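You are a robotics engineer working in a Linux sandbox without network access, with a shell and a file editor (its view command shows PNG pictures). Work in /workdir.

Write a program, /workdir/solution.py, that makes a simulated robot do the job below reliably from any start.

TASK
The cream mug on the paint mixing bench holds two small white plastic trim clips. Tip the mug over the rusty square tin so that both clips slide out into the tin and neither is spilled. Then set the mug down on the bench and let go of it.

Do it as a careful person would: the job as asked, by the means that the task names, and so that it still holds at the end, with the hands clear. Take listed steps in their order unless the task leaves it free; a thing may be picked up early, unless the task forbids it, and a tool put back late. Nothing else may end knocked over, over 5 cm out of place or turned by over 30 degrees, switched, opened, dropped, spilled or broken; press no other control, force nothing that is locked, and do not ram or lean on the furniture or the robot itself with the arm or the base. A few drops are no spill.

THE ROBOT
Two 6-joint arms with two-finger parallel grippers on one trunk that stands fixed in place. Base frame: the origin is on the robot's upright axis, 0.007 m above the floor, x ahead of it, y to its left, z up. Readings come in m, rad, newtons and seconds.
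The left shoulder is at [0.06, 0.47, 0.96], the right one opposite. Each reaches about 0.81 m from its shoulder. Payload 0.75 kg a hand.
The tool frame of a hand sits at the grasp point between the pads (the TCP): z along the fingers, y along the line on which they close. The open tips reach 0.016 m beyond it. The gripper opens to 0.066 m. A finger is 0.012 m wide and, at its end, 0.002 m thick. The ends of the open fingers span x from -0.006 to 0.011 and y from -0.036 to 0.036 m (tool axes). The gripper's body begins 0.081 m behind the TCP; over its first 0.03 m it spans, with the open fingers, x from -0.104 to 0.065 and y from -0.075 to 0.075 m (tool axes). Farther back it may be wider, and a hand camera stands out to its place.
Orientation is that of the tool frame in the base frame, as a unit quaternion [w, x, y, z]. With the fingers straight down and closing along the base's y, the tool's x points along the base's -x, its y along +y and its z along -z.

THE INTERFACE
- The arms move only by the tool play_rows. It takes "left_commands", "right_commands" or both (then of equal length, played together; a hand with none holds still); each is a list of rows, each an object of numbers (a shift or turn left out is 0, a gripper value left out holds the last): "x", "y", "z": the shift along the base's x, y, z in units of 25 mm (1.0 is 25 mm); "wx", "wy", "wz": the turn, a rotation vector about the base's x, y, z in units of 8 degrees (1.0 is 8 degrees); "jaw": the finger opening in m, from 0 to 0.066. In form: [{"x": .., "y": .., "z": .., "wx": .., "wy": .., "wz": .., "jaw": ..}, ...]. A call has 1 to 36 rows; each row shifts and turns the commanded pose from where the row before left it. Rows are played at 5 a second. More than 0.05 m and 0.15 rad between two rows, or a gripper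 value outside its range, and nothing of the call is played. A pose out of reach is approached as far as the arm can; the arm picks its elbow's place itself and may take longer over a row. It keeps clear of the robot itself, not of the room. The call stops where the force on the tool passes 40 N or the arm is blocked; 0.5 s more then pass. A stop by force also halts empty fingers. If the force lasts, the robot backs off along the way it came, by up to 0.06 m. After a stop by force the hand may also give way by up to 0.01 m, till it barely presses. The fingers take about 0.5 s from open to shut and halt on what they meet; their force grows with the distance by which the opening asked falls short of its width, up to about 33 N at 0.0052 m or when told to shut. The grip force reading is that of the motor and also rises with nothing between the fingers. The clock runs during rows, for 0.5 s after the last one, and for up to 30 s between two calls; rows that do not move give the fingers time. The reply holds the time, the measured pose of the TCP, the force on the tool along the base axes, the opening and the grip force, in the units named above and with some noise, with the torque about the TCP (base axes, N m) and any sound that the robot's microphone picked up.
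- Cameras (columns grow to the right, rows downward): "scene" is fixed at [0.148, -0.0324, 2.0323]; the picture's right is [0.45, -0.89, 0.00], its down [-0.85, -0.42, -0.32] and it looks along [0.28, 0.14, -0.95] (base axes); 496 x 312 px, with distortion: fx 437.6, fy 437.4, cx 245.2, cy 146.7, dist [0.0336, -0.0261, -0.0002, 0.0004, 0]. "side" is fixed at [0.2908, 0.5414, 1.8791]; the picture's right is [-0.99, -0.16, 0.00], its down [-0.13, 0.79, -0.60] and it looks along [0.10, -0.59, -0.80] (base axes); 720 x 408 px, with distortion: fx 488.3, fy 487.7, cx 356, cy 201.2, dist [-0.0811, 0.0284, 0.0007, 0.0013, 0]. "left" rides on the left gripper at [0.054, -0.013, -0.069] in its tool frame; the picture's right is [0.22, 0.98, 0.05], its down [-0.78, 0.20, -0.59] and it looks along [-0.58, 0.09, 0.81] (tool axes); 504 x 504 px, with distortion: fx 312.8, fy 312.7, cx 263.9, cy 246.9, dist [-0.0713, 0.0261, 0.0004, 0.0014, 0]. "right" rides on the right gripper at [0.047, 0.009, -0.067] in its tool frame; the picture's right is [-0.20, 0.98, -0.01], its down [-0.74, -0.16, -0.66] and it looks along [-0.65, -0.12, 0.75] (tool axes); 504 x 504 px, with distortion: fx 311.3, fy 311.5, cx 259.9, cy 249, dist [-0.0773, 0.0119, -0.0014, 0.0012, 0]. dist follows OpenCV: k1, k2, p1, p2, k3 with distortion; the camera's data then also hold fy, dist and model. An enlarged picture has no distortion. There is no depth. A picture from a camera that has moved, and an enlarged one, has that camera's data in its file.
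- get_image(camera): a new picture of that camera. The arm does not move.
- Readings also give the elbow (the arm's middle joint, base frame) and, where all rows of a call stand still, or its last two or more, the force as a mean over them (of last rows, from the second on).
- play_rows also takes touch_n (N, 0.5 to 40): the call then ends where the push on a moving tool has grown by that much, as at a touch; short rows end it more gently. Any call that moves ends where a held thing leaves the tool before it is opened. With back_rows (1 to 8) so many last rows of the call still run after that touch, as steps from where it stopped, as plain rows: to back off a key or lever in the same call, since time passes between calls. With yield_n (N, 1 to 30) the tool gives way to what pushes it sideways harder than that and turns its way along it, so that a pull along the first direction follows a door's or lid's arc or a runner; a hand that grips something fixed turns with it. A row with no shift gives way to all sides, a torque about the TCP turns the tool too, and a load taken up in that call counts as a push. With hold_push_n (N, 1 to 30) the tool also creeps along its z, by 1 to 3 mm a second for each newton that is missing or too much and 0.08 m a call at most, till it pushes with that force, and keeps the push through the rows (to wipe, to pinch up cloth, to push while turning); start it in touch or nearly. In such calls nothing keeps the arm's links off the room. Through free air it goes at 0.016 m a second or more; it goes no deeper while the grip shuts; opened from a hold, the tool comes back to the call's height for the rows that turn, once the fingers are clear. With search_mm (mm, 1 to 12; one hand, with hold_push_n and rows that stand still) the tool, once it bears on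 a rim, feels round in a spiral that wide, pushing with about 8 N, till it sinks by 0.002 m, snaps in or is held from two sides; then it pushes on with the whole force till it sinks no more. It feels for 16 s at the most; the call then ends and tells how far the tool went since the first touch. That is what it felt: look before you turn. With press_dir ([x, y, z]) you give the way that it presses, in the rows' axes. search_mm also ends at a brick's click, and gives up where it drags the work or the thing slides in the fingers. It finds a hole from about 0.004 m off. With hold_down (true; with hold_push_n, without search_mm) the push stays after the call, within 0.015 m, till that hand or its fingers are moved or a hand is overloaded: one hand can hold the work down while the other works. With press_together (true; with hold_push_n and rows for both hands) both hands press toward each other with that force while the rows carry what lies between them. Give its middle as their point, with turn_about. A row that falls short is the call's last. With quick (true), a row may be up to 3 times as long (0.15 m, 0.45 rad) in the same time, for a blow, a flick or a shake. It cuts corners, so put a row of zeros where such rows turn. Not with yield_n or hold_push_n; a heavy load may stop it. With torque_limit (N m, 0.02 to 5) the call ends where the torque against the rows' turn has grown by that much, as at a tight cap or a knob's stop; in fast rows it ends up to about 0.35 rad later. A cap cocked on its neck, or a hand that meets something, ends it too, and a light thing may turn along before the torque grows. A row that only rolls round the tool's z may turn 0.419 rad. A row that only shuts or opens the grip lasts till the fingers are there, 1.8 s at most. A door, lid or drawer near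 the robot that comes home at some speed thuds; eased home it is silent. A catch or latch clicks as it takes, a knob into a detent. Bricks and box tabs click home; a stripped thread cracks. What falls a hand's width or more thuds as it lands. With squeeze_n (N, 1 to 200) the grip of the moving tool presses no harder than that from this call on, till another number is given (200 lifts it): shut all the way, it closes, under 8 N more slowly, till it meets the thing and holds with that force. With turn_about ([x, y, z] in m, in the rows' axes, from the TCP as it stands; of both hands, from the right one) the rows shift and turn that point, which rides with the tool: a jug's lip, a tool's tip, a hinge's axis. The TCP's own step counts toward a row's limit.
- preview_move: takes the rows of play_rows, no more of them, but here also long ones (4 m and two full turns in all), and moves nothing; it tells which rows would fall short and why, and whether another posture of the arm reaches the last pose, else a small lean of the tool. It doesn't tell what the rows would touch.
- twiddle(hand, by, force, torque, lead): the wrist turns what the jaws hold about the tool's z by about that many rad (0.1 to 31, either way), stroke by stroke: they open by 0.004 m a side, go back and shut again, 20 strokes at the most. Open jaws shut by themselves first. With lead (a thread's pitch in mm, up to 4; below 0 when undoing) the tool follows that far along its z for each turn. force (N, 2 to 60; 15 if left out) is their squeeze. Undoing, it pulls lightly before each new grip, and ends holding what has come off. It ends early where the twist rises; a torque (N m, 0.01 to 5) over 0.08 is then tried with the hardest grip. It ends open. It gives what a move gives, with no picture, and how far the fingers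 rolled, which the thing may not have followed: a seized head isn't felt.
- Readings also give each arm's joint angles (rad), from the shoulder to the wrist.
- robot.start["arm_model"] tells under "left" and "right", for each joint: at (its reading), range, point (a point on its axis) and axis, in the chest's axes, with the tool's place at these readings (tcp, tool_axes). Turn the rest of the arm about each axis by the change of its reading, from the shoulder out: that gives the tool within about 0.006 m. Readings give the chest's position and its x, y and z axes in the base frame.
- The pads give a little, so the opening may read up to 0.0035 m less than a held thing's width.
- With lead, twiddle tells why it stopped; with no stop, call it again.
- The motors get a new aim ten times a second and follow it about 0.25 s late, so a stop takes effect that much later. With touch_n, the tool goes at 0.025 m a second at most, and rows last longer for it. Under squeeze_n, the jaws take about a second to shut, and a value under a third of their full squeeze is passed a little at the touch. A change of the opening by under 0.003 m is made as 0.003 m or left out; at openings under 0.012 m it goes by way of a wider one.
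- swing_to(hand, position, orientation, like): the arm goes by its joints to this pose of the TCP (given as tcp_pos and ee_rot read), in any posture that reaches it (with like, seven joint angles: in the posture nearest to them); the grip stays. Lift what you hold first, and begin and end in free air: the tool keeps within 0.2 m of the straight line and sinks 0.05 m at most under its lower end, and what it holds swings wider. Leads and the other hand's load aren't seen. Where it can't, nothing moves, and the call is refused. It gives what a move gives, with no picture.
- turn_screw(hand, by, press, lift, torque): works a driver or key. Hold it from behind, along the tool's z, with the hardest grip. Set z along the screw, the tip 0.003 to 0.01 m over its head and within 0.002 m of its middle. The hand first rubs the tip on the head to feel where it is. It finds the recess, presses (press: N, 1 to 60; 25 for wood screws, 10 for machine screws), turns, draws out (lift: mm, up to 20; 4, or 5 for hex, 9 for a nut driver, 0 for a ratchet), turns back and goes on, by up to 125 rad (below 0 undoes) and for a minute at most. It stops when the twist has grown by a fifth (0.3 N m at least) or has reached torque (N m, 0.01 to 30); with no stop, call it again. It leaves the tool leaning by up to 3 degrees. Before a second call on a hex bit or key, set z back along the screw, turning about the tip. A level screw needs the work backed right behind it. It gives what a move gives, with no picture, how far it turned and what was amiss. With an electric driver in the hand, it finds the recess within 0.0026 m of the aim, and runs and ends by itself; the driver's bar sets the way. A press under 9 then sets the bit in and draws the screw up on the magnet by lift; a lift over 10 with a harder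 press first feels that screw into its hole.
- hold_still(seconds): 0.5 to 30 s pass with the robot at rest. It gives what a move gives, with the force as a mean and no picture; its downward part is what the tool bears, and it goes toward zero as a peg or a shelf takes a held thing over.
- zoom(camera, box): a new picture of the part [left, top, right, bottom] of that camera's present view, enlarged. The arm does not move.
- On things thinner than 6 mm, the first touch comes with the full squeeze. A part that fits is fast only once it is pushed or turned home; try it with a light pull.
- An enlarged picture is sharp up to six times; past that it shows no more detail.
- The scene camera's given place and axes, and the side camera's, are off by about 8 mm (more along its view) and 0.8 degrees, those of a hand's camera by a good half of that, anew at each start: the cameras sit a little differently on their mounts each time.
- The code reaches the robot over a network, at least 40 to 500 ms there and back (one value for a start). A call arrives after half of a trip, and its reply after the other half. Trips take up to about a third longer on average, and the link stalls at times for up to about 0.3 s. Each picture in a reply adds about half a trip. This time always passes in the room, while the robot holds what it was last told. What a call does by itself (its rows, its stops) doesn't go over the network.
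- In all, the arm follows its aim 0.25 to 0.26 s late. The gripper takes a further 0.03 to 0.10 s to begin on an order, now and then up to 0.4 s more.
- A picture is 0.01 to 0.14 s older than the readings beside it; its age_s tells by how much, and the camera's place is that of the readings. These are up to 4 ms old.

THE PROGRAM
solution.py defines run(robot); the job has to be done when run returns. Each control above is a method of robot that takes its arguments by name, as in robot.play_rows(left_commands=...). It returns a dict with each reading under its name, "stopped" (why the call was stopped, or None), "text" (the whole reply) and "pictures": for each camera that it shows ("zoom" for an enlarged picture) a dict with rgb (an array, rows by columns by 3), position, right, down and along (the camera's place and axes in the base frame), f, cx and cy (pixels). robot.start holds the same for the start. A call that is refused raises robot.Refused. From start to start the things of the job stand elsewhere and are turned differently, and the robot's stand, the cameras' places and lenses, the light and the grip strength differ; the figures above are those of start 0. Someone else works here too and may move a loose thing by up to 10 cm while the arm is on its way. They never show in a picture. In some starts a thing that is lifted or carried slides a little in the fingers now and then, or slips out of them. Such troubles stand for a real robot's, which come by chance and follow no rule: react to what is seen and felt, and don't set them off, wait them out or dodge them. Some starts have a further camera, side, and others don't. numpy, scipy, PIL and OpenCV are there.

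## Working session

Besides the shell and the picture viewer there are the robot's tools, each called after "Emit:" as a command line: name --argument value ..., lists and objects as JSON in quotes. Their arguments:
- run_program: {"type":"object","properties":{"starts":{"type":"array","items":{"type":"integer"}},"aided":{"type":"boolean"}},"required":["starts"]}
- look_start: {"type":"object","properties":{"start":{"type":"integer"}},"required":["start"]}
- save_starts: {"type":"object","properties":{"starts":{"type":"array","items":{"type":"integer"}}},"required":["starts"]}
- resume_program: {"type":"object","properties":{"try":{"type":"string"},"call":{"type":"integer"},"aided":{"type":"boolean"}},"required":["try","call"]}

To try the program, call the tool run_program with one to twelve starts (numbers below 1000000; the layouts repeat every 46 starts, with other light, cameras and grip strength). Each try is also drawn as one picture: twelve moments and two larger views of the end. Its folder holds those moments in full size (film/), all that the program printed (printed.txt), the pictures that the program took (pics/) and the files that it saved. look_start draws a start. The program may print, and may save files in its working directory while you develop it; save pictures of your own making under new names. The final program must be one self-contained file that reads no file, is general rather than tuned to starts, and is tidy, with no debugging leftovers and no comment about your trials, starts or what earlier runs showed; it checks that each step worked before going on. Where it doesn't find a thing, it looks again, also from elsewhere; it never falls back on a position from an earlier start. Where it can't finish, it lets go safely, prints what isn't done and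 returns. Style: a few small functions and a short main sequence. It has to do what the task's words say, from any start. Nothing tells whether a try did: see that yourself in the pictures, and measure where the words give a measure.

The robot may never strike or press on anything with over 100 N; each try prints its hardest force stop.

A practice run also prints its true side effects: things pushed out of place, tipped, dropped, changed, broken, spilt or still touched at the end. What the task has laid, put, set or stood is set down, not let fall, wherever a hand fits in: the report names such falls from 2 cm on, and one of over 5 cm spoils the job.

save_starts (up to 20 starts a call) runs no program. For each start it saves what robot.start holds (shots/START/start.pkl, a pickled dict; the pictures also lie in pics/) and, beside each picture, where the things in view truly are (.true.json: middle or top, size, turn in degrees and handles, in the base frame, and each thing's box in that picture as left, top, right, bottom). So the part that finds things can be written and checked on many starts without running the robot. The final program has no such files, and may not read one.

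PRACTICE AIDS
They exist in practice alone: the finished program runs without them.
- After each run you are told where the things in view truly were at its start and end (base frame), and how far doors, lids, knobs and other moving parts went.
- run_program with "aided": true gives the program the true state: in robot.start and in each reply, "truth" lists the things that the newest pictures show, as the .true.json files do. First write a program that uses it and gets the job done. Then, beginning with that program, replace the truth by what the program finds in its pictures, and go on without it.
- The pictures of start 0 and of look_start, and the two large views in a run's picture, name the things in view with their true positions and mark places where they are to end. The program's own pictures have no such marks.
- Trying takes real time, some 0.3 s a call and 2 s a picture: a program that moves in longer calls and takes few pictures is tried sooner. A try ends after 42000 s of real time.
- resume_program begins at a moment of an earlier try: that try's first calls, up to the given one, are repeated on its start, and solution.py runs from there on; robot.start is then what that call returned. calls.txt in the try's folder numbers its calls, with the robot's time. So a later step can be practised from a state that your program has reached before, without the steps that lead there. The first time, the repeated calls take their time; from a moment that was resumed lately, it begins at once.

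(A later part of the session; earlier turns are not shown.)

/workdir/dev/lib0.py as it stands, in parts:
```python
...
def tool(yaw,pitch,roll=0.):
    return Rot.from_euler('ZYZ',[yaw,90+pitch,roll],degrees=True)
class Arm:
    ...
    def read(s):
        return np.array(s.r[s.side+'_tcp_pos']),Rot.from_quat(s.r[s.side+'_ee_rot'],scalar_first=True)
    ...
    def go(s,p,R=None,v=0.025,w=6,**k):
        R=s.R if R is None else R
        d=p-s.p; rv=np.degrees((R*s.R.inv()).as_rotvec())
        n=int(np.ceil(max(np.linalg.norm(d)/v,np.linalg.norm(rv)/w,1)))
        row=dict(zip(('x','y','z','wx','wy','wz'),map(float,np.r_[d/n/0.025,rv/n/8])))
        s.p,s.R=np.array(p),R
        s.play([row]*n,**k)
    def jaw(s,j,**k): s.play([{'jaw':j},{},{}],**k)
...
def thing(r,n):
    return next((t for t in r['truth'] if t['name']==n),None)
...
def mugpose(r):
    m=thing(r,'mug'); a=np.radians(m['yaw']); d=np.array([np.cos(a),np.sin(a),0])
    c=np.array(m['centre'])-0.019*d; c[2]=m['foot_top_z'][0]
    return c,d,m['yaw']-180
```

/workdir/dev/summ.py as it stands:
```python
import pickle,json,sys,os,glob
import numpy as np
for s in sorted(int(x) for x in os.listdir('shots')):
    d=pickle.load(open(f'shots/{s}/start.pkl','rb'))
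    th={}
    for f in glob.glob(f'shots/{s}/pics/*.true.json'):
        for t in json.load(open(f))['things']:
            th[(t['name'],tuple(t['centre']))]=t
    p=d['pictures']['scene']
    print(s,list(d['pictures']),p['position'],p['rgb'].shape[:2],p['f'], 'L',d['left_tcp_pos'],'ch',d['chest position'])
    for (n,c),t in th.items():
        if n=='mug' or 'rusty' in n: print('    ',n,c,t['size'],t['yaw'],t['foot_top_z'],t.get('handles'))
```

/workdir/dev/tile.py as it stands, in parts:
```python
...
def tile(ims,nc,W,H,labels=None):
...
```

View /workdir/view/a.png

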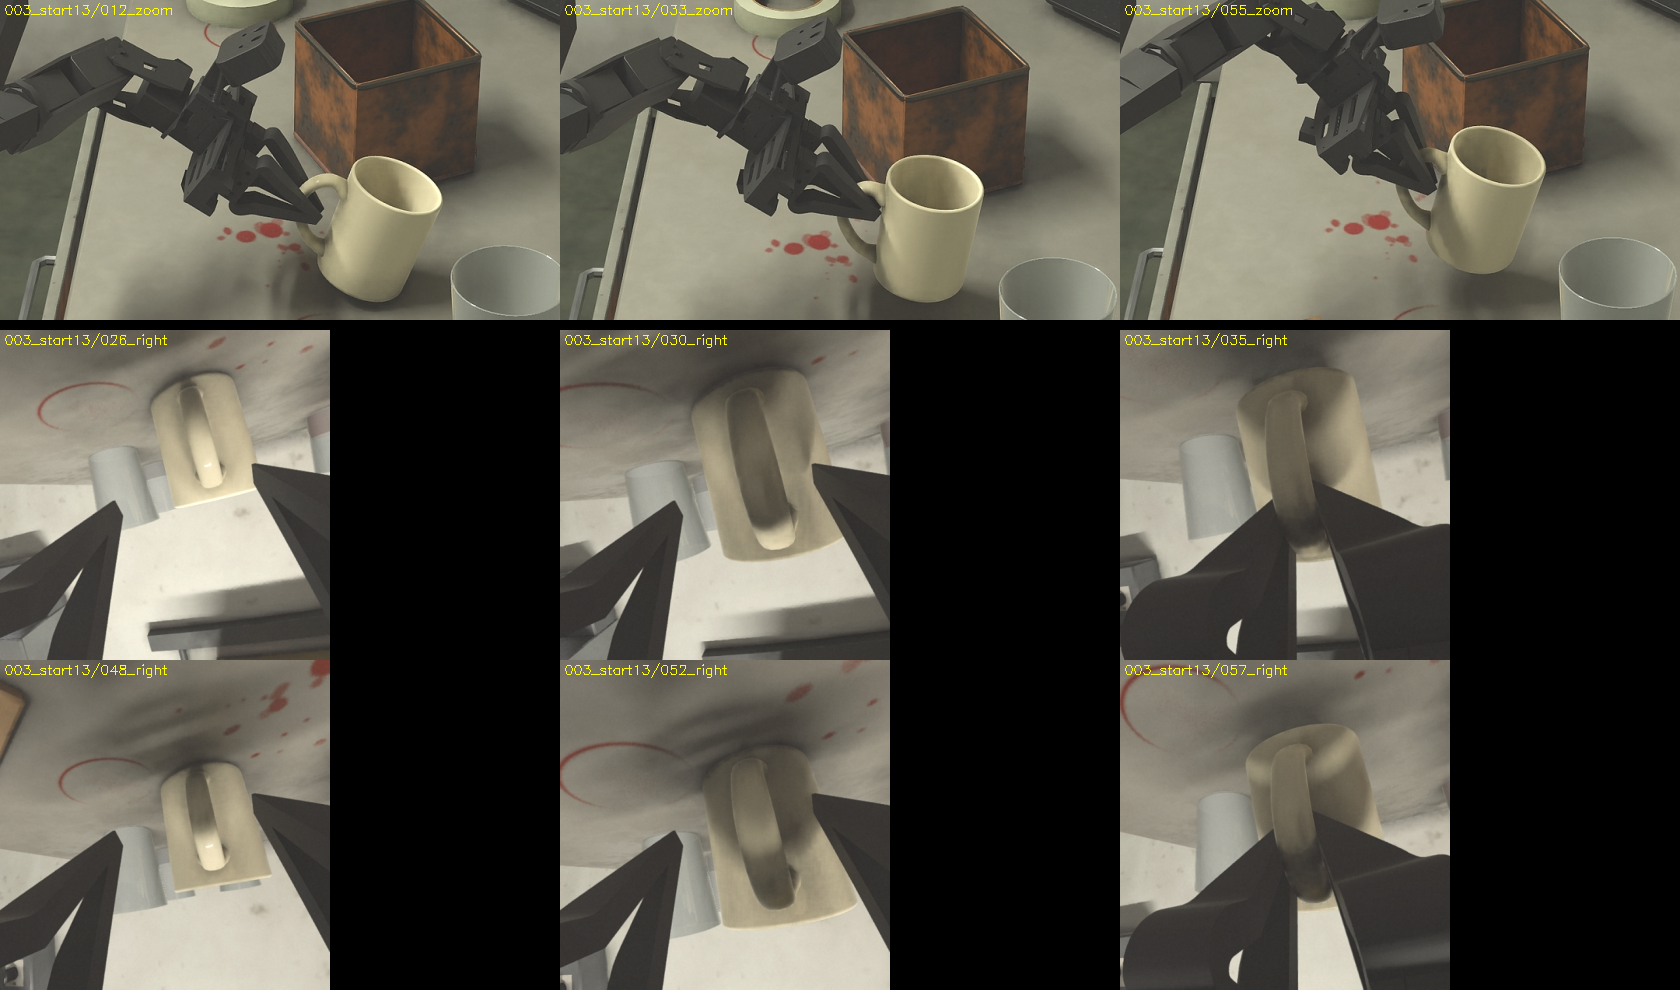

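```bash
cd /workdir; cat >> dev/lib0.py <<'E'
L1,L2,L3,OFF=0.3058,0.3,0.1997,0.1962
def ik(side,p,R,near=None):
    w=p-L3*R.apply([0,0,1])-[0.06,0.47 if side=='left' else -0.47,0.96]
    az=np.arctan2(w[1],w[0]); d=np.linalg.norm(w)
    b=np.arccos(np.clip((d*d-L1*L1-L2*L2)/(2*L1*L2),-1,1))
    u=np.arctan2(np.hypot(w[0],w[1]),w[2])-np.arctan2(L2*np.sin(b),L1+L2*np.cos(b))
    e=(Rot.from_euler('ZY',[az,u+b]).inv()*R).as_euler('ZYZ')
    if near is not None:
        f=(np.array([e[0]+np.pi,-e[1],e[2]+np.pi])+np.pi)%(2*np.pi)-np.pi
        if np.abs(f-near[3:]).sum()<np.abs(e-near[3:]).sum(): e=f
    return np.r_[az,u-OFF,b+OFF,e]
def joints(a):
    q=np.delete(a.r[a.side+'_joint angles'],2)
    return q*([-1,1,1,-1,1,-1] if a.side=='left' else 1)
LOG=[]
def log(a,tag):
    q=joints(a); LOG.append((tag,q,ik(a.side,a.p,a.R,q),ik(a.side,*a.read(),q)))
def settle(a,p,R,n=3,tol=0.0015):
    for i in range(n):
        q,Q=a.read()
        if np.linalg.norm(p-q)<tol: break
        a.go(a.p+p-q,R*Q.inv()*a.R); log(a,'settle')
    return (a.read()[0]-p)*1000
E
cat dev/lib0.py > solution.py; cat >> solution.py <<'E'
def run(robot):
    a=Arm(robot,'right')
    up=np.array([0,0,1.]); c0=mugpose(a.r)[0]; yaw0=mugpose(a.r)[2]
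    out=[]
    for pitch in(15,30):
      for r in(0.060,0.065,0.070):
       for z in(0.064,0.069,0.074,0.079,0.084):
        c,d,yaw=mugpose(a.r)
        R=tool(yaw,pitch); g=c+r*d+z*up; ax=R.apply([0,0,1])
        if not out: a.go(g-0.06*ax+0.1*up,R)
        a.go(g-0.05*ax,R); log(a,'pre')
        a.go(g,v=0.012); log(a,'at'); e=settle(a,g,R)
        m0=thing(a.r,'mug'); gc=a.p
        a.jaw(0.0); m1=thing(a.r,'mug'); w=a.r['right_gripper_width']
        a.go(gc+0.07*up,v=0.012); log(a,'lift'); m2=thing(a.r,'mug')
        a.r=robot.hold_still(seconds=3); m3=thing(a.r,'mug')
        R0=tool(yaw0,pitch); g0=c0+r*np.array([-np.cos(np.radians(yaw0)),-np.sin(np.radians(yaw0)),0])+z*up
        a.go(g0+0.07*up,R0); a.go(g0,v=0.01); log(a,'down'); m4=thing(a.r,'mug')
        out.append(f"{pitch} {r} {z} e {e.round(1)} push {np.linalg.norm(np.array(m0['centre'])[:2]-c[:2]-0.019*d[:2])*1000:.0f} w {w} {a.r['right_gripper_force']} tilt {m1['tilt']} {m2['tilt']} {m3['tilt']} {m4['tilt']}")
        a.jaw(0.05)
        a.go(g0-0.05*ax,v=0.015); log(a,'back')
        open('res.txt','w').write('\n'.join(out)+'\n'); pickle.dump(LOG,open('log.pkl','wb'))
E
```

```text
(no output)
```

Emit:
run_program --starts '[1,18]' --aided true

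```text
start 1: the program ran to its end; ended at 640 s after 355 calls; force stops 9, the hardest at 52 N; side effects: mug tipped; brush tin was pushed out of place; picture: runs/004_start1/film.png
truly, at the start (base frame, m): mug middle [0.534, -0.216, 0.934], turned -159.0 degrees; rusty brush tin middle [0.449, 0.017, 0.949], turned 62.0 degrees; trim clip middle [0.539, -0.214, 0.902], turned -69.0 degrees; trim clip middle [0.563, -0.205, 0.902], turned -69.0 degrees; masking tape roll middle [0.296, 0.472, 0.899], turned -83.0 degrees; spray gun cup middle [0.273, 0.625, 0.944], turned -96.0 degrees; spray gun cup middle [0.412, 0.639, 0.944], turned -98.0 degrees; masking tape roll middle [0.32, 0.303, 0.899], turned -94.0 degrees; stirring stick middle [0.431, -0.367, 0.89], turned -23.0 degrees; engine enamel tin middle [0.268, 0.77, 0.935], turned -98.0 degrees
truly, at the end (base frame, m): mug middle [0.625, -0.19, 0.917], turned 121.0 degrees; rusty brush tin middle [0.524, 0.11, 0.949], turned 55.0 degrees; masking tape roll middle [0.296, 0.472, 0.899], turned -83.0 degrees; spray gun cup middle [0.273, 0.625, 0.944], turned -96.0 degrees; spray gun cup middle [0.412, 0.639, 0.944], turned -98.0 degrees; masking tape roll middle [0.32, 0.303, 0.899], turned -94.0 degrees; engine enamel tin middle [0.268, 0.77, 0.935], turned -98.0 degrees; stirring stick middle [0.436, -0.362, 0.89], turned -23.0 degrees
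truly, parts that move: mixing bench right drawer slides from 0 (shut) to 336 (open) mm: 0 at the start, 0 to 0 on the way, 0 at the end; kitchen scale tare button slides from 0 (shut) to 2 (open) mm: -0 at the start, -0 to -0 on the way, -0 at the end
STOPPED stopped in row 6 (right hand): the held thing left the tool; the commanded pose is now the measured one
STOPPED stopped in row 1 (right hand): the force on the tool passed its limit at 40 N (the readings are from after the stop); the commanded pose is now the measured one
STOPPED stopped in row 6 (right hand): the force on the tool passed its limit at 43 N (the readings are from after the stop); the commanded pose is now the measured one
STOPPED stopped in row 3 (right hand): the force on the tool passed its limit at 48 N (the readings are from after the stop); the commanded pose is now the measured one
STOPPED stopped in row 3 (right hand): the force on the tool passed its limit at 48 N (the readings are from after the stop); the commanded pose is now the measured one
STOPPED stopped in row 2 (right hand): the force on the tool passed its limit at 52 N (the readings are from after the stop); the commanded pose is now the measured one
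STOPPED stopped in row 2 (right hand): the force on the tool passed its limit at 49 N (the readings are from after the stop); the commanded pose is now the measured one
STOPPED stopped in row 7 (right hand): the force on the tool passed its limit at 40 N (the readings are from after the stop); the commanded pose is now the measured one
STOPPED stopped in row 8 (right hand): the force on the tool passed its limit at 40 N (the readings are from after the stop); the commanded pose is now the measured one
STOPPED stopped in row 4 (right hand): the force on the tool passed its limit at 48 N (the readings are from after the stop); the commanded pose is now the measured one

start 18: the program ran to its end; ended at 621 s after 343 calls; force stops 1, the hardest at 44 N; side effects: mug tipped; brush tin was pushed out of place; picture: runs/004_start18/film.png
truly, at the start (base frame, m): mug middle [0.498, -0.169, 0.926], turned -174.0 degrees; rusty brush tin middle [0.482, 0.022, 0.941], turned 11.0 degrees; masking tape roll middle [0.369, 0.551, 0.891], turned -88.0 degrees; masking tape roll middle [0.376, 0.38, 0.891], turned -100.0 degrees; stirring stick middle [0.375, -0.299, 0.883], turned -118.0 degrees; spray gun cup middle [0.362, 0.705, 0.936], turned -102.0 degrees; spray gun cup middle [0.501, 0.705, 0.936], turned -103.0 degrees; engine enamel tin middle [0.371, 0.85, 0.928], turned -104.0 degrees
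truly, at the end (base frame, m): mug middle [0.501, -0.028, 0.91], turned 156.0 degrees; rusty brush tin middle [0.569, 0.085, 0.941], turned 40.0 degrees; trim clip middle [0.615, -0.12, 0.885], turned -48.0 degrees; stirring stick middle [0.375, -0.299, 0.883], turned -118.0 degrees; masking tape roll middle [0.369, 0.551, 0.891], turned -88.0 degrees; masking tape roll middle [0.376, 0.38, 0.891], turned -100.0 degrees; spray gun cup middle [0.362, 0.705, 0.936], turned -102.0 degrees; mixing cup middle [0.663, -0.199, 0.934], turned -81.0 degrees; spray gun cup middle [0.501, 0.705, 0.936], turned -103.0 degrees; mixing bench right drawer middle [0.483, -0.079, 0.739], slid to 0.0 (shut 0.0, open 0.336)
truly, parts that move: mixing bench right drawer slides from 0 (shut) to 336 (open) mm: 0 at the start, 0 to 0 on the way, 0 at the end; kitchen scale tare button slides from 0 (shut) to 2 (open) mm: -0 at the start, -0 to -0 on the way, -0 at the end
STOPPED stopped in row 8 (right hand): the force on the tool passed its limit at 44 N (the readings are from after the stop); the commanded pose is now the measured one
```

```bash
cd /workdir; paste runs/004*/res.txt runs/005*/res.txt
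```

```text
paste: 'runs/005*/res.txt': No such file or directory
```

```bash
cd /workdir; paste runs/004_start1/res.txt runs/004_start18/res.txt
```

```text
15 0.06 0.064 e [ 0.4 -0.7  0.4] push 0 w 0.0099 22.1 tilt 3 5 5 3	15 0.06 0.064 e [ 0.4 -0.2 -1.1] push 0 w 0.0092 21.8 tilt 4 5 5 4
15 0.06 0.069 e [ 1.   0.3 -1.3] push 4 w 0.0105 21.9 tilt 4 27 27 3	15 0.06 0.069 e [-0.4  0.8 -0.2] push 0 w 0.01 21.0 tilt 4 14 14 2
15 0.06 0.074 e [ 0.5 -0.4 -0.5] push 5 w 0.0109 21.9 tilt 5 14 14 3	15 0.06 0.074 e [-0.5  0.1 -0.9] push 0 w 0.0109 21.0 tilt 2 6 6 2
15 0.06 0.079 e [ 0.8  0.5 -0.9] push 4 w 0.013 21.9 tilt 4 15 15 5	15 0.06 0.079 e [ 0.2  0.7 -0.1] push 0 w 0.0193 21.3 tilt 0 12 13 2
15 0.06 0.084 e [ 1.   0.7 -1.6] push 4 w 0.0141 17.4 tilt 0 0 0 1	15 0.06 0.084 e [ 0.3  1.1 -0.4] push 0 w 0.0175 20.9 tilt 0 37 37 37
15 0.065 0.064 e [ 2.5  0.8 10.7] push 2 w 0.0124 21.7 tilt 41 27 27 28	15 0.065 0.064 e [-0.1  0.1 -0.9] push 0 w 0.0103 20.5 tilt 4 5 5 4
15 0.065 0.069 e [-0.3  0.4  1.3] push 2 w 0.0115 22.0 tilt 5 49 49 50	15 0.065 0.069 e [ 2.1 -0.3 -0.1] push 0 w 0.0103 21.0 tilt 4 21 21 2
15 0.065 0.074 e [ -3.9 -32.4   4.5] push 6 w 0.0 16.2 tilt 89 89 89 89	15 0.065 0.074 e [ 0.6 -0.2 -1.4] push 0 w 0.0112 21.1 tilt 2 18 18 2
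15 0.065 0.079 e [-13.1 -42.9  -1.1] push 6 w 0.0 17.3 tilt 89 89 89 89	15 0.065 0.079 e [-0.1  0.7 -0.8] push 0 w 0.0138 21.1 tilt 0 14 14 2
15 0.065 0.084 e [-34.9 -60.2 -10.6] push 18 w 0.0 17.3 tilt 89 89 89 89	15 0.065 0.084 e [ 0.6 -0.1 -0.4] push 0 w 0.0145 20.6 tilt 0 41 41 41
15 0.07 0.064 e [-166.2 -196.7   -1.4] push 0 w 0.0 17.2 tilt 89 89 89 89	15 0.07 0.064 e [-25.9 -54.8   3.3] push 14 w 0.0 0.0 tilt 89 89 89 89
15 0.07 0.069 e [-12.  -37.2   1.7] push 4 w 0.0 16.7 tilt 89 89 89 89	15 0.07 0.069 e [ -3.4 -10.8   5.2] push 0 w 0.0 15.3 tilt 89 89 89 89
15 0.07 0.074 e [-25.3 -67.9  -4.7] push 19 w 0.0 17.2 tilt 89 89 89 89	15 0.07 0.074 e [ -4.  -12.5   0.6] push 0 w 0.0 16.4 tilt 89 89 89 89
15 0.07 0.079 e [-24.8 -56.6  -9.3] push 7 w 0.0 0.1 tilt 89 89 89 89	15 0.07 0.079 e [ -3.8 -11.7   1.2] push 0 w 0.0 16.1 tilt 89 89 89 89
15 0.07 0.084 e [-12.1 -20.3   4.9] push 0 w 0.0 17.3 tilt 89 89 89 89	15 0.07 0.084 e [ -1.5 -13.9  -2.5] push 0 w 0.0 16.4 tilt 89 89 89 89
30 0.06 0.064 e [-16.9 -14.7 -13.8] push 8 w 0.0 15.2 tilt 89 89 89 89	30 0.06 0.064 e [  1.3 -14.2  -7.6] push 13 w 0.0096 20.8 tilt 89 89 89 89
30 0.06 0.069 e [ -2.2  -1.3 -23.8] push 18 w 0.0 0.1 tilt 89 89 89 89	30 0.06 0.069 e [  2.   27.1 -24.4] push 26 w 0.0 16.5 tilt 89 89 89 89
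30 0.06 0.074 e [-5.6 -7.2  4.9] push 2 w 0.0 17.1 tilt 89 89 89 89	30 0.06 0.074 e [ 1.7 -0.4  0.3] push 3 w 0.0 15.3 tilt 89 89 89 89
30 0.06 0.079 e [-10.5 -11.  -31. ] push 13 w 0.0 0.1 tilt 89 89 89 89	30 0.06 0.079 e [ 1.3 -0.1 -0.1] push 2 w 0.0 16.9 tilt 89 89 89 89
30 0.06 0.084 e [-13.9  -6.2   7.3] push 0 w 0.0 17.1 tilt 89 89 89 89	30 0.06 0.084 e [ 0.6  0.4 -0.3] push 0 w 0.0 16.4 tilt 89 89 89 89
30 0.065 0.064 e [-20.4   6.  -14.6] push 0 w 0.0 17.0 tilt 89 89 89 89	30 0.065 0.064 e [ 1.6 -0.9 -0.7] push 3 w 0.0 16.0 tilt 89 89 89 89
30 0.065 0.069 e [-30.1  17.1 -11.4] push 0 w 0.0 17.1 tilt 89 89 89 89	30 0.065 0.069 e [ 0.9 -0.2 -4.6] push 6 w 0.0 15.2 tilt 89 89 89 89
30 0.065 0.074 e [-41.4  35.9  22. ] push 0 w 0.0 17.4 tilt 89 89 89 89	30 0.065 0.074 e [ 1.   0.  -0.1] push 3 w 0.0 16.7 tilt 89 89 89 89
30 0.065 0.079 e [-53.4  45.9  44.3] push 0 w 0.0 17.2 tilt 89 89 89 89	30 0.065 0.079 e [1.7 1.1 0.3] push 0 w 0.0 16.4 tilt 89 89 89 89
30 0.065 0.084 e [-48.8  32.3  52.3] push 0 w 0.0 17.3 tilt 89 89 89 89	30 0.065 0.084 e [-0.2  0.7 -1.2] push 0 w 0.0 16.5 tilt 89 89 89 89
30 0.07 0.064 e [-29.5   3.3  28.5] push 0 w 0.0 17.6 tilt 89 89 89 89	30 0.07 0.064 e [ 1.3  0.2 -1. ] push 4 w 0.0 16.4 tilt 89 89 89 89
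30 0.07 0.069 e [-53.3  21.5  74.5] push 0 w 0.0 16.9 tilt 89 89 89 89	30 0.07 0.069 e [ 0.8  1.2 -2.4] push 0 w 0.0 16.9 tilt 89 89 89 89
30 0.07 0.074 e [-44.9   2.5  33.6] push 0 w 0.0 16.7 tilt 89 89 89 89	30 0.07 0.074 e [ 0.4  0.3 -8.5] push 0 w 0.0 14.6 tilt 89 89 89 89
30 0.07 0.079 e [-46.7  -3.9  29.4] push 0 w 0.0 17.5 tilt 89 89 89 89	30 0.07 0.079 e [ 1.6  0.5 -2.5] push 0 w 0.0 16.5 tilt 89 89 89 89
30 0.07 0.084 e [-55.  -15.7  19.3] push 0 w 0.0 17.3 tilt 89 89 89 89	30 0.07 0.084 e [ 1.2  0.8 -2.7] push 0 w 0.0 14.3 tilt 89 89 89 89
```

View /workdir/runs/004_start1/film.png

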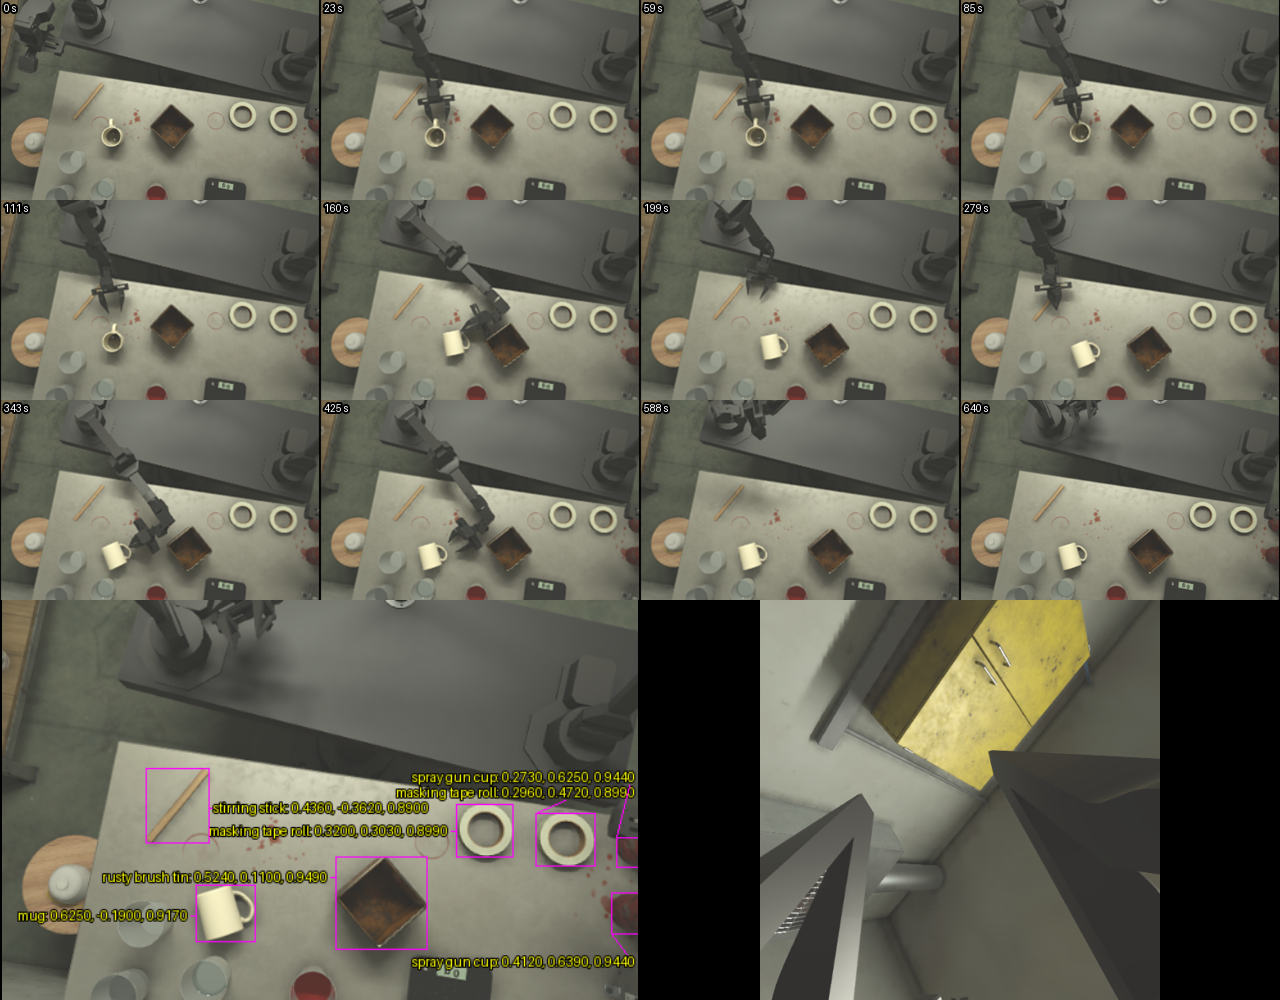

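```bash
cd /workdir; python3 - <<'E'
import pickle,numpy as np
np.set_printoptions(precision=2,suppress=True,linewidth=200)
L=pickle.load(open('runs/004_start18/log.pkl','rb'))
pq=L[0][2]
for tag,q,c,r in L[:22]:
    print(tag.ljust(6),np.degrees(q).round(0),'dcmd',np.degrees(c-pq).round(1),'err',np.degrees(q-c),'ik',np.abs(np.degrees(r-q)).max().round(2)); pq=c
E
```

```text
pre    [  60.   12.  129. -109.   56.  142.] dcmd [0. 0. 0. 0. 0. 0.] err [ 0.48 -0.41  0.46  0.11  0.44  0.02] ik 0.07
at     [  54.   18.  123. -115.   53.  143.] dcmd [-6.5  6.  -6.5 -5.8 -4.   1.4] err [ 0.29 -0.26  1.25 -0.07  0.73  0.11] ik 0.09
settle [  53.   19.  122. -116.   52.  144.] dcmd [-0.4  0.3 -1.2  0.  -0.8 -0. ] err [ 0.25 -0.    1.18 -0.18  0.93  0.36] ik 0.16
lift   [  53.   12.  118. -105.   48.  128.] dcmd [  0.   -9.4  -3.3  10.4  -4.4 -15.8] err [ 0.25  2.44  1.33 -0.14  0.91  0.77] ik 0.1
down   [  54.   19.  122. -115.   52.  144.] dcmd [  0.4   9.1   4.5 -10.4   5.2  15.8] err [0.29 0.03 0.44 0.05 0.56 0.51] ik 0.06
back   [  60.   14.  128. -110.   56.  142.] dcmd [ 6.5 -6.   6.5  5.8  4.  -1.4] err [ 0.08  1.71  0.17 -0.12  0.44  0.59] ik 0.13
pre    [  60.   13.  129. -110.   56.  142.] dcmd [-0.4 -1.7  1.3 -1.  -1.  -0.1] err [0.5  1.7  0.03 0.5  1.03 0.42] ik 0.07
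at     [  54.   17.  124. -116.   52.  143.] dcmd [-6.5  6.2 -6.6 -6.  -4.   1.7] err [ 0.57 -0.06  1.08  0.46  0.99  0.08] ik 0.08
settle [  53.   17.  123. -116.   51.  143.] dcmd [-0.6  0.  -1.  -0.4 -1.  -0.1] err [ 0.68  0.05  1.02  0.44  0.97 -0.05] ik 0.13
lift   [  53.   10.  119. -106.   46.  127.] dcmd [  0.   -9.3  -3.6  11.1  -4.8 -16.4] err [ 0.45  2.4   1.19 -0.07  0.97  0.56] ik 0.1
down   [  54.   17.  122. -115.   52.  143.] dcmd [ 1.  10.1  3.3 -8.9  6.3 15.3] err [ 0.17 -0.41  0.28 -0.01  0.3   0.44] ik 0.13
back   [  60.   14.  128. -109.   56.  142.] dcmd [ 6.4 -6.2  6.6  5.7  4.  -1.4] err [ 0.29  1.86  0.2  -0.35  0.8   0.77] ik 0.09
pre    [  60.   11.  130. -111.   54.  141.] dcmd [-0.6 -2.1  1.9 -3.2 -2.3  0.7] err [ 0.58  1.57  0.09  0.63  0.81 -0.31] ik 0.2
at     [  53.   16.  124. -118.   50.  143.] dcmd [-6.3  6.5 -6.8 -6.  -3.9  1.8] err [ 0.5   0.02  1.13  0.28  0.8  -0.15] ik 0.19
settle [  53.   16.  123. -119.   50.  144.] dcmd [-0.5 -0.  -1.1 -0.3 -0.9 -0. ] err [ 0.51  0.17  1.34 -0.37  1.05  0.63] ik 0.16
lift   [  53.    9.  120. -107.   44.  127.] dcmd [  0.   -9.2  -3.9  11.7  -5.  -16.8] err [ 0.34  2.37  1.49 -0.43  0.87  1.  ] ik 0.14
down   [  54.   17.  122. -114.   51.  141.] dcmd [ 1.  10.3  3.2 -7.4  7.7 14.6] err [ 0.17 -0.46  0.42  0.25  0.27  0.28] ik 0.09
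back   [  60.   12.  128. -109.   56.  140.] dcmd [ 6.2 -6.4  6.9  5.5  4.  -1.3] err [-0.03  1.75  0.16 -0.41  0.4   0.53] ik 0.07
pre    [  60.   11.  129. -110.   54.  140.] dcmd [-0.2 -1.6  1.  -1.6 -1.5 -0.1] err [0.24 1.61 0.18 0.13 0.9  0.37] ik 0.06
at     [  54.   16.  123. -116.   50.  142.] dcmd [-6.4  6.4 -6.6 -6.  -4.   1.9] err [ 0.46  0.01  0.97  0.07  0.9  -0.08] ik 0.12
settle [  53.   16.  122. -116.   50.  142.] dcmd [-0.4  0.1 -1.1 -0.  -0.8  0. ] err [0.55 0.16 0.96 0.11 0.88 0.19] ik 0.1
lift   [  53.    9.  119. -105.   45.  125.] dcmd [  0.   -9.   -4.1  11.7  -4.6 -16.9] err [ 0.32  2.16  1.63 -0.21  0.86  0.73] ik 0.12
```

Emit:
save_starts --starts '[46,47,48,49,50,51,52,53,54,55,460056,460057,460058,460059,460060,920061,920062,920063,920064,920065]'

```text
shots/46: start.pkl, pics/000_scene.true.json, pics/000_right.true.json, pics/000_left.true.json, pics/000_side.true.json
shots/47: start.pkl, pics/000_scene.true.json, pics/000_right.true.json, pics/000_left.true.json, pics/000_side.true.json
shots/48: start.pkl, pics/000_scene.true.json, pics/000_right.true.json, pics/000_left.true.json, pics/000_side.true.json
shots/49: start.pkl, pics/000_scene.true.json, pics/000_right.true.json, pics/000_left.true.json, pics/000_side.true.json
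shots/50: start.pkl, 
shots/51: start.pkl, pics/000_scene.true.json, pics/000_right.true.json, pics/000_left.true.json, pics/000_side.true.json
shots/52: start.pkl, pics/000_scene.true.json, pics/000_right.true.json, pics/000_left.true.json, pics/000_side.true.json
shots/53: start.pkl, pics/000_scene.true.json, pics/000_right.true.json, pics/000_left.true.json, pics/000_side.true.json
shots/54: start.pkl, pics/000_scene.true.json, pics/000_right.true.json, pics/000_left.true.json, pics/000_side.true.json
shots/55: start.pkl, pics/000_scene.true.json, pics/000_right.true.json, pics/000_left.true.json, pics/000_side.true.json
shots/460056: start.pkl, pics/000_scene.true.json, pics/000_right.true.json, pics/000_left.true.json, pics/000_side.true.json
shots/460057: start.pkl, pics/000_scene.true.json, pics/000_right.true.json, pics/000_left.true.json, pics/000_side.true.json
shots/460058: start.pkl, pics/000_scene.true.json, pics/000_right.true.json, pics/000_left.true.json, pics/000_side.true.json
shots/460059: start.pkl, pics/000_scene.true.json, pics/000_right.true.json, pics/000_left.true.json, pics/000_side.true.json
shots/460060: start.pkl, pics/000_scene.true.json, pics/000_right.true.json, pics/000_left.true.json, pics/000_side.true.json
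shots/920061: start.pkl, pics/000_scene.true.json, pics/000_right.true.json, pics/000_left.true.json, pics/000_side.true.json
shots/920062: start.pkl, pics/000_scene.true.json, pics/000_right.true.json, pics/000_left.true.json, pics/000_side.true.json
shots/920063: start.pkl, pics/000_scene.true.json, pics/000_right.true.json, pics/000_left.true.json, pics/000_side.true.json
shots/920064: start.pkl, pics/000_scene.true.json, pics/000_right.true.json, pics/000_left.true.json, pics/000_side.true.json
shots/920065: start.pkl, pics/000_scene.true.json, pics/000_right.true.json, pics/000_left.true.json, pics/000_side.true.json
```

```bash
cd /workdir; python3 dev/summ.py | tail -n 60 | cut -c1-110 | sed "s/'scene', 'right', 'left'//; s/(312, 496).*//" | paste - - - | tr -s ' \t' ' ' | cut -c1-260
```

```text
 mug (0.48, 0.036, 0.919) [0.116, 0.078, 0.095] 174.0 [0.872, 0.967] [[0.427, 0.042, 0.927]] rusty brush tin (0.491, 0.169, 0.934) [0.124, 0.124, 0.125] 70.0 [0.872, 0.997] None 46 [, 'side'] [0.4307 0.0759 2.0593] 
 mug (0.481, 0.006, 0.92) [0.116, 0.078, 0.095] 174.0 [0.873, 0.968] [[0.427, 0.011, 0.928]] rusty brush tin (0.477, 0.16, 0.935) [0.124, 0.124, 0.125] -106.0 [0.873, 0.998] None 47 [, 'side'] [ 0.6232 -0.5075 1.8972] 
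 mug (0.534, -0.216, 0.934) [0.116, 0.078, 0.095] -159.0 [0.886, 0.981] [[0.484, -0.235, 0.942]] rusty brush tin (0.449, 0.017, 0.949) [0.124, 0.124, 0.125] 62.0 [0.886, 1.011] None 48 [, 'side'] [ 0.6832 -0.0124 2.0571] 
 mug (0.539, -0.02, 0.928) [0.116, 0.078, 0.095] 165.0 [0.88, 0.975] [[0.487, -0.006, 0.936]] rusty brush tin (0.548, 0.313, 0.943) [0.124, 0.124, 0.125] 4.0 [0.88, 1.005] None 49 [, 'side'] [ 0.5091 -0.293 2.0517] 
 mug (0.614, -0.076, 0.93) [0.116, 0.078, 0.095] -158.0 [0.882, 0.977] [[0.564, -0.096, 0.938]] rusty brush tin (0.52, 0.061, 0.945) [0.124, 0.124, 0.125] -65.0 [0.882, 1.007] None 50 [, 'side'] [ 0.4444 -0.5529 1.8875] 
51 [, 'side'] [ 0.4097 -0.5212 1.8836] mug (0.389, -0.095, 0.921) [0.116, 0.078, 0.095] 173.0 [0.874, 0.969] [[0.336, -0.088, 0.929]] rusty brush tin (0.351, 0.089, 0.936) [0.124, 0.124, 0.125] -16.0 [0.874, 0.999] None
52 [, 'side'] [0.7078 0.1276 2.0344] mug (0.526, -0.113, 0.929) [0.116, 0.078, 0.095] 177.0 [0.882, 0.977] [[0.473, -0.11, 0.937]] rusty brush tin (0.497, 0.166, 0.944) [0.124, 0.124, 0.125] -88.0 [0.882, 1.007] None
53 [, 'side'] [ 0.549 -0.5536 1.8713] mug (0.425, -0.167, 0.936) [0.116, 0.078, 0.095] -176.0 [0.889, 0.984] [[0.372, -0.171, 0.944]] rusty brush tin (0.469, 0.008, 0.951) [0.124, 0.124, 0.125] -143.0 [0.889, 1.014] None
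54 [, 'side'] [ 0.5291 -0.1014 2.0895] mug (0.542, -0.094, 0.928) [0.116, 0.078, 0.095] 171.0 [0.88, 0.975] [[0.489, -0.086, 0.936]] rusty brush tin (0.575, 0.14, 0.943) [0.124, 0.124, 0.125] 116.0 [0.88, 1.005] None
55 [, 'side'] [ 0.2462 -0.0186 2.0707] mug (0.455, -0.114, 0.936) [0.116, 0.078, 0.095] 164.0 [0.888, 0.983] [[0.403, -0.099, 0.944]] rusty brush tin (0.46, 0.053, 0.951) [0.124, 0.124, 0.125] -110.0 [0.888, 1.013] None
460056 [, 'side'] [ 0.5383 -0.0061 2.0537] mug (0.461, -0.068, 0.925) [0.116, 0.078, 0.095] -172.0 [0.878, 0.973] [[0.408, -0.076, 0.933]] rusty brush tin (0.451, 0.084, 0.94) [0.124, 0.124, 0.125] 55.0 [0.878, 1.003] None
460057 [, 'side'] [ 0.7413 -0.5345 1.7965] mug (0.389, -0.159, 0.931) [0.116, 0.078, 0.095] 173.0 [0.884, 0.979] [[0.336, -0.153, 0.939]] rusty brush tin (0.458, 0.025, 0.946) [0.124, 0.124, 0.125] -127.0 [0.884, 1.009] None
460058 [, 'side'] [ 0.5704 -0.1431 2.0592] mug (0.468, -0.112, 0.928) [0.116, 0.078, 0.095] 175.0 [0.88, 0.975] [[0.414, -0.108, 0.936]] rusty brush tin (0.563, 0.181, 0.943) [0.124, 0.124, 0.125] 93.0 [0.88, 1.005] None
460059 [, 'side'] [0.0687 0.5722 1.7847] mug (0.572, 0.005, 0.921) [0.116, 0.078, 0.095] 179.0 [0.873, 0.968] [[0.518, 0.007, 0.929]] rusty brush tin (0.587, 0.203, 0.936) [0.124, 0.124, 0.125] 120.0 [0.873, 0.998] None
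460060 [, 'side'] [ 0.3178 -0.2247 2.0339] mug (0.465, -0.142, 0.926) [0.116, 0.078, 0.095] 172.0 [0.878, 0.973] [[0.412, -0.135, 0.934]] rusty brush tin (0.397, 0.102, 0.941) [0.124, 0.124, 0.125] 112.0 [0.878, 1.003] None
920061 [, 'side'] [ 0.5437 -0.0312 2.1035] mug (0.637, -0.155, 0.931) [0.116, 0.078, 0.095] -170.0 [0.883, 0.978] [[0.584, -0.165, 0.939]] rusty brush tin (0.584, 0.18, 0.946) [0.124, 0.124, 0.125] -165.0 [0.883, 1.008] None
920062 [, 'side'] [0.6281 0.0425 2.0852] mug (0.593, -0.093, 0.934) [0.116, 0.078, 0.095] 166.0 [0.887, 0.982] [[0.541, -0.08, 0.942]] rusty brush tin (0.545, 0.06, 0.949) [0.124, 0.124, 0.125] 165.0 [0.887, 1.012] None
920063 [, 'side'] [0.4682 0.0638 2.0491] mug (0.489, -0.12, 0.922) [0.116, 0.078, 0.095] -175.0 [0.874, 0.969] [[0.436, -0.125, 0.93]] rusty brush tin (0.408, 0.132, 0.937) [0.124, 0.124, 0.125] 20.0 [0.874, 0.999] None
920064 [, 'side'] [ 0.2364 -0.3315 1.9924] mug (0.498, -0.169, 0.926) [0.116, 0.078, 0.095] -174.0 [0.879, 0.974] [[0.444, -0.175, 0.934]] rusty brush tin (0.482, 0.022, 0.941) [0.124, 0.124, 0.125] 11.0 [0.879, 1.004] None
920065 [, 'side'] [0.0262 0.7362 2.1091] mug (0.48, 0.036, 0.919) [0.116, 0.078, 0.095] 174.0 [0.872, 0.967] [[0.427, 0.042, 0.927]] rusty brush tin (0.491, 0.169, 0.934) [0.124, 0.124, 0.125] 70.0 [0.872, 0.997] None
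```

```bash
cd /workdir; cat > dev/cam.py <<'E'
import numpy as np,json,cv2,pickle
from scipy.spatial.transform import Rotation as Rot
def project(p,X):
    d=(np.asarray(X)-p['position'])@np.array([p['right'],p['down'],p['along']]).T
    x,y=d[...,0]/d[...,2],d[...,1]/d[...,2]
    k1,k2,p1,p2,k3=p.get('dist',np.zeros(5)); r=x*x+y*y; g=1+r*(k1+r*(k2+r*k3))
    return np.stack([p['cx']+p['f']*(x*g+2*p1*x*y+p2*(r+2*x*x)),p['cy']+p.get('fy',p['f'])*(y*g+p1*(r+2*y*y)+2*p2*x*y)],-1)
def load(P):
    p={k:(np.array(v) if isinstance(v,list) else v) for k,v in json.load(open(P+'.json')).items()}; p['rgb']=cv2.imread(P+'.png')[:,:,::-1].copy(); return p
E
cat > dev/f1.py <<'E'
from cam import *; from tile import tile
ims=[]
for s,h in[(0,'right'),(1,'left'),(2,'right'),(3,'left'),(8,'left'),(16,'right')]:
    d=pickle.load(open(f'shots/{s}/start.pkl','rb')); p=d['pictures'][h]
    R=Rot.from_quat(d[h+'_ee_rot'],scalar_first=True); t=np.array(d[h+'_tcp_pos'])
    im=(255*(p['rgb'][:,:,::-1]/255.)**0.6).astype(np.uint8).copy()
    for sg in(-1,1):
        for X in([0.011,sg*0.033,0.016],[-0.006,sg*0.033,0.016],[0,sg*.033,0]):
            cv2.circle(im,tuple(project(p,t+R.apply(X)).round().astype(int)),2,(0,0,255),-1)
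    ims.append(im)
cv2.imwrite('view/a.png',tile(ims,3,504,504))
E
PYTHONPATH=dev python3 dev/f1.py
```

```text
Traceback (most recent call last):
  File "/workdir/dev/f1.py", line 1, in <module>
    from cam import *; from tile import tile
    ^^^^^^^^^^^^^^^^^
  File "/workdir/dev/cam.py", line 1, in <module>
    import numpy as np,json,cv2,pickle
ModuleNotFoundError: No module named 'cv2'
```

View /workdir/view/a.png

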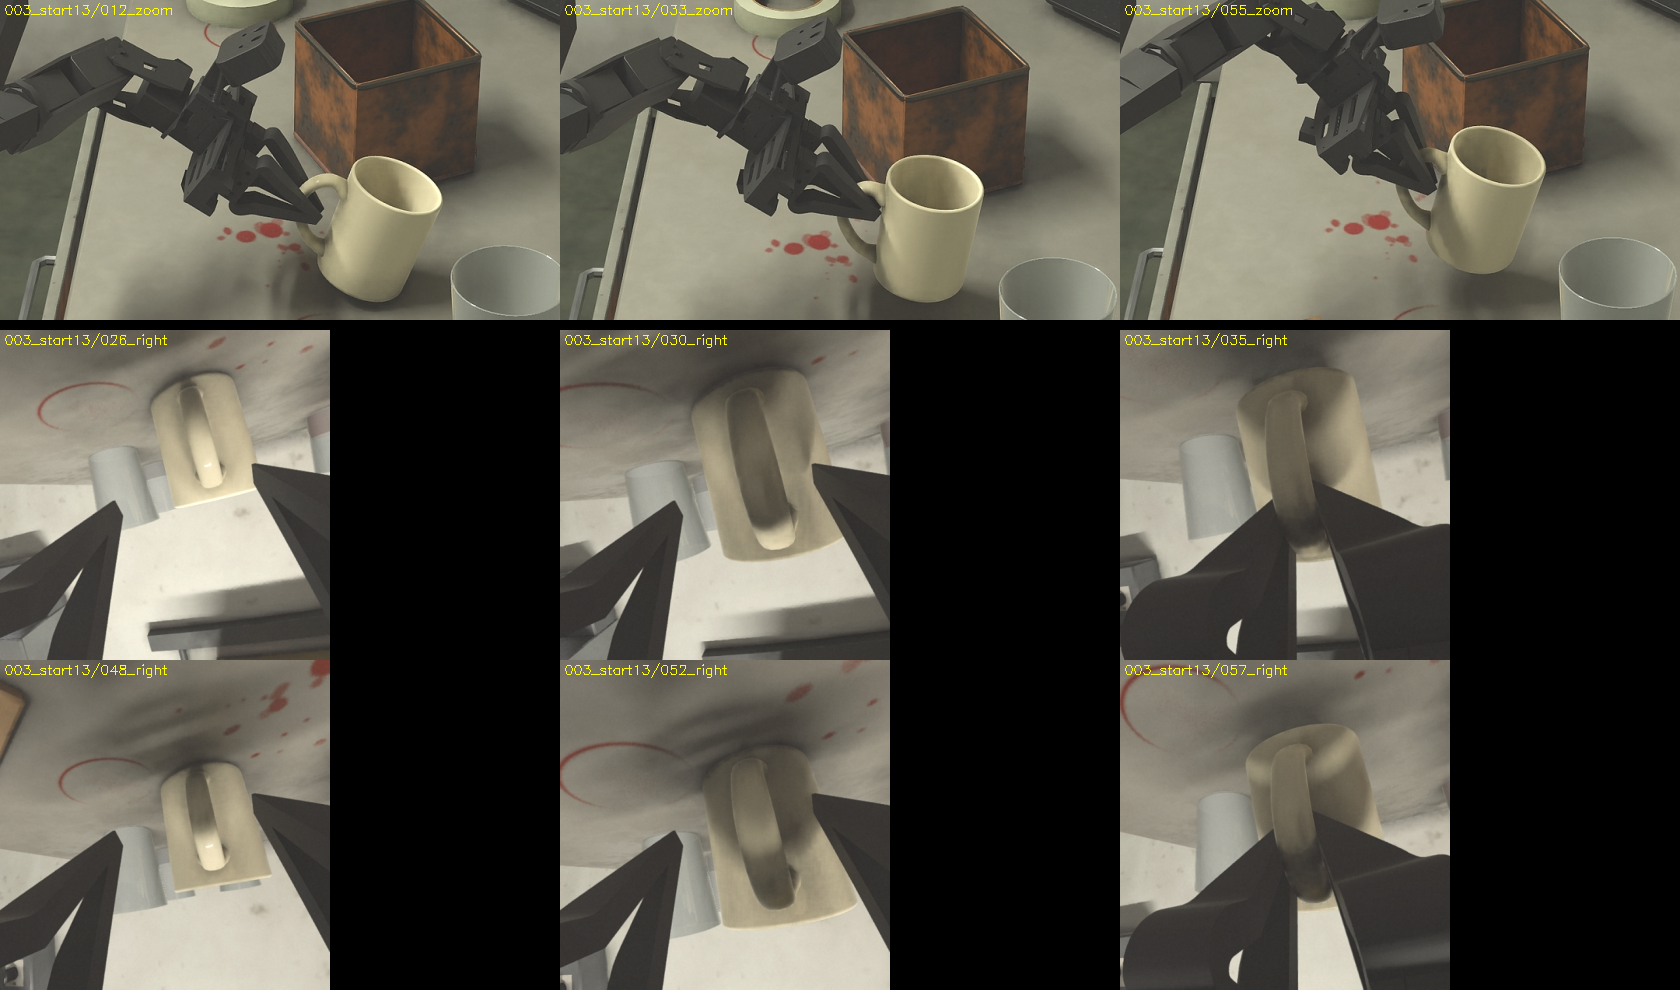

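```bash
cd /workdir; python3 dev/f1.py && echo ok
```

```text
ok
```

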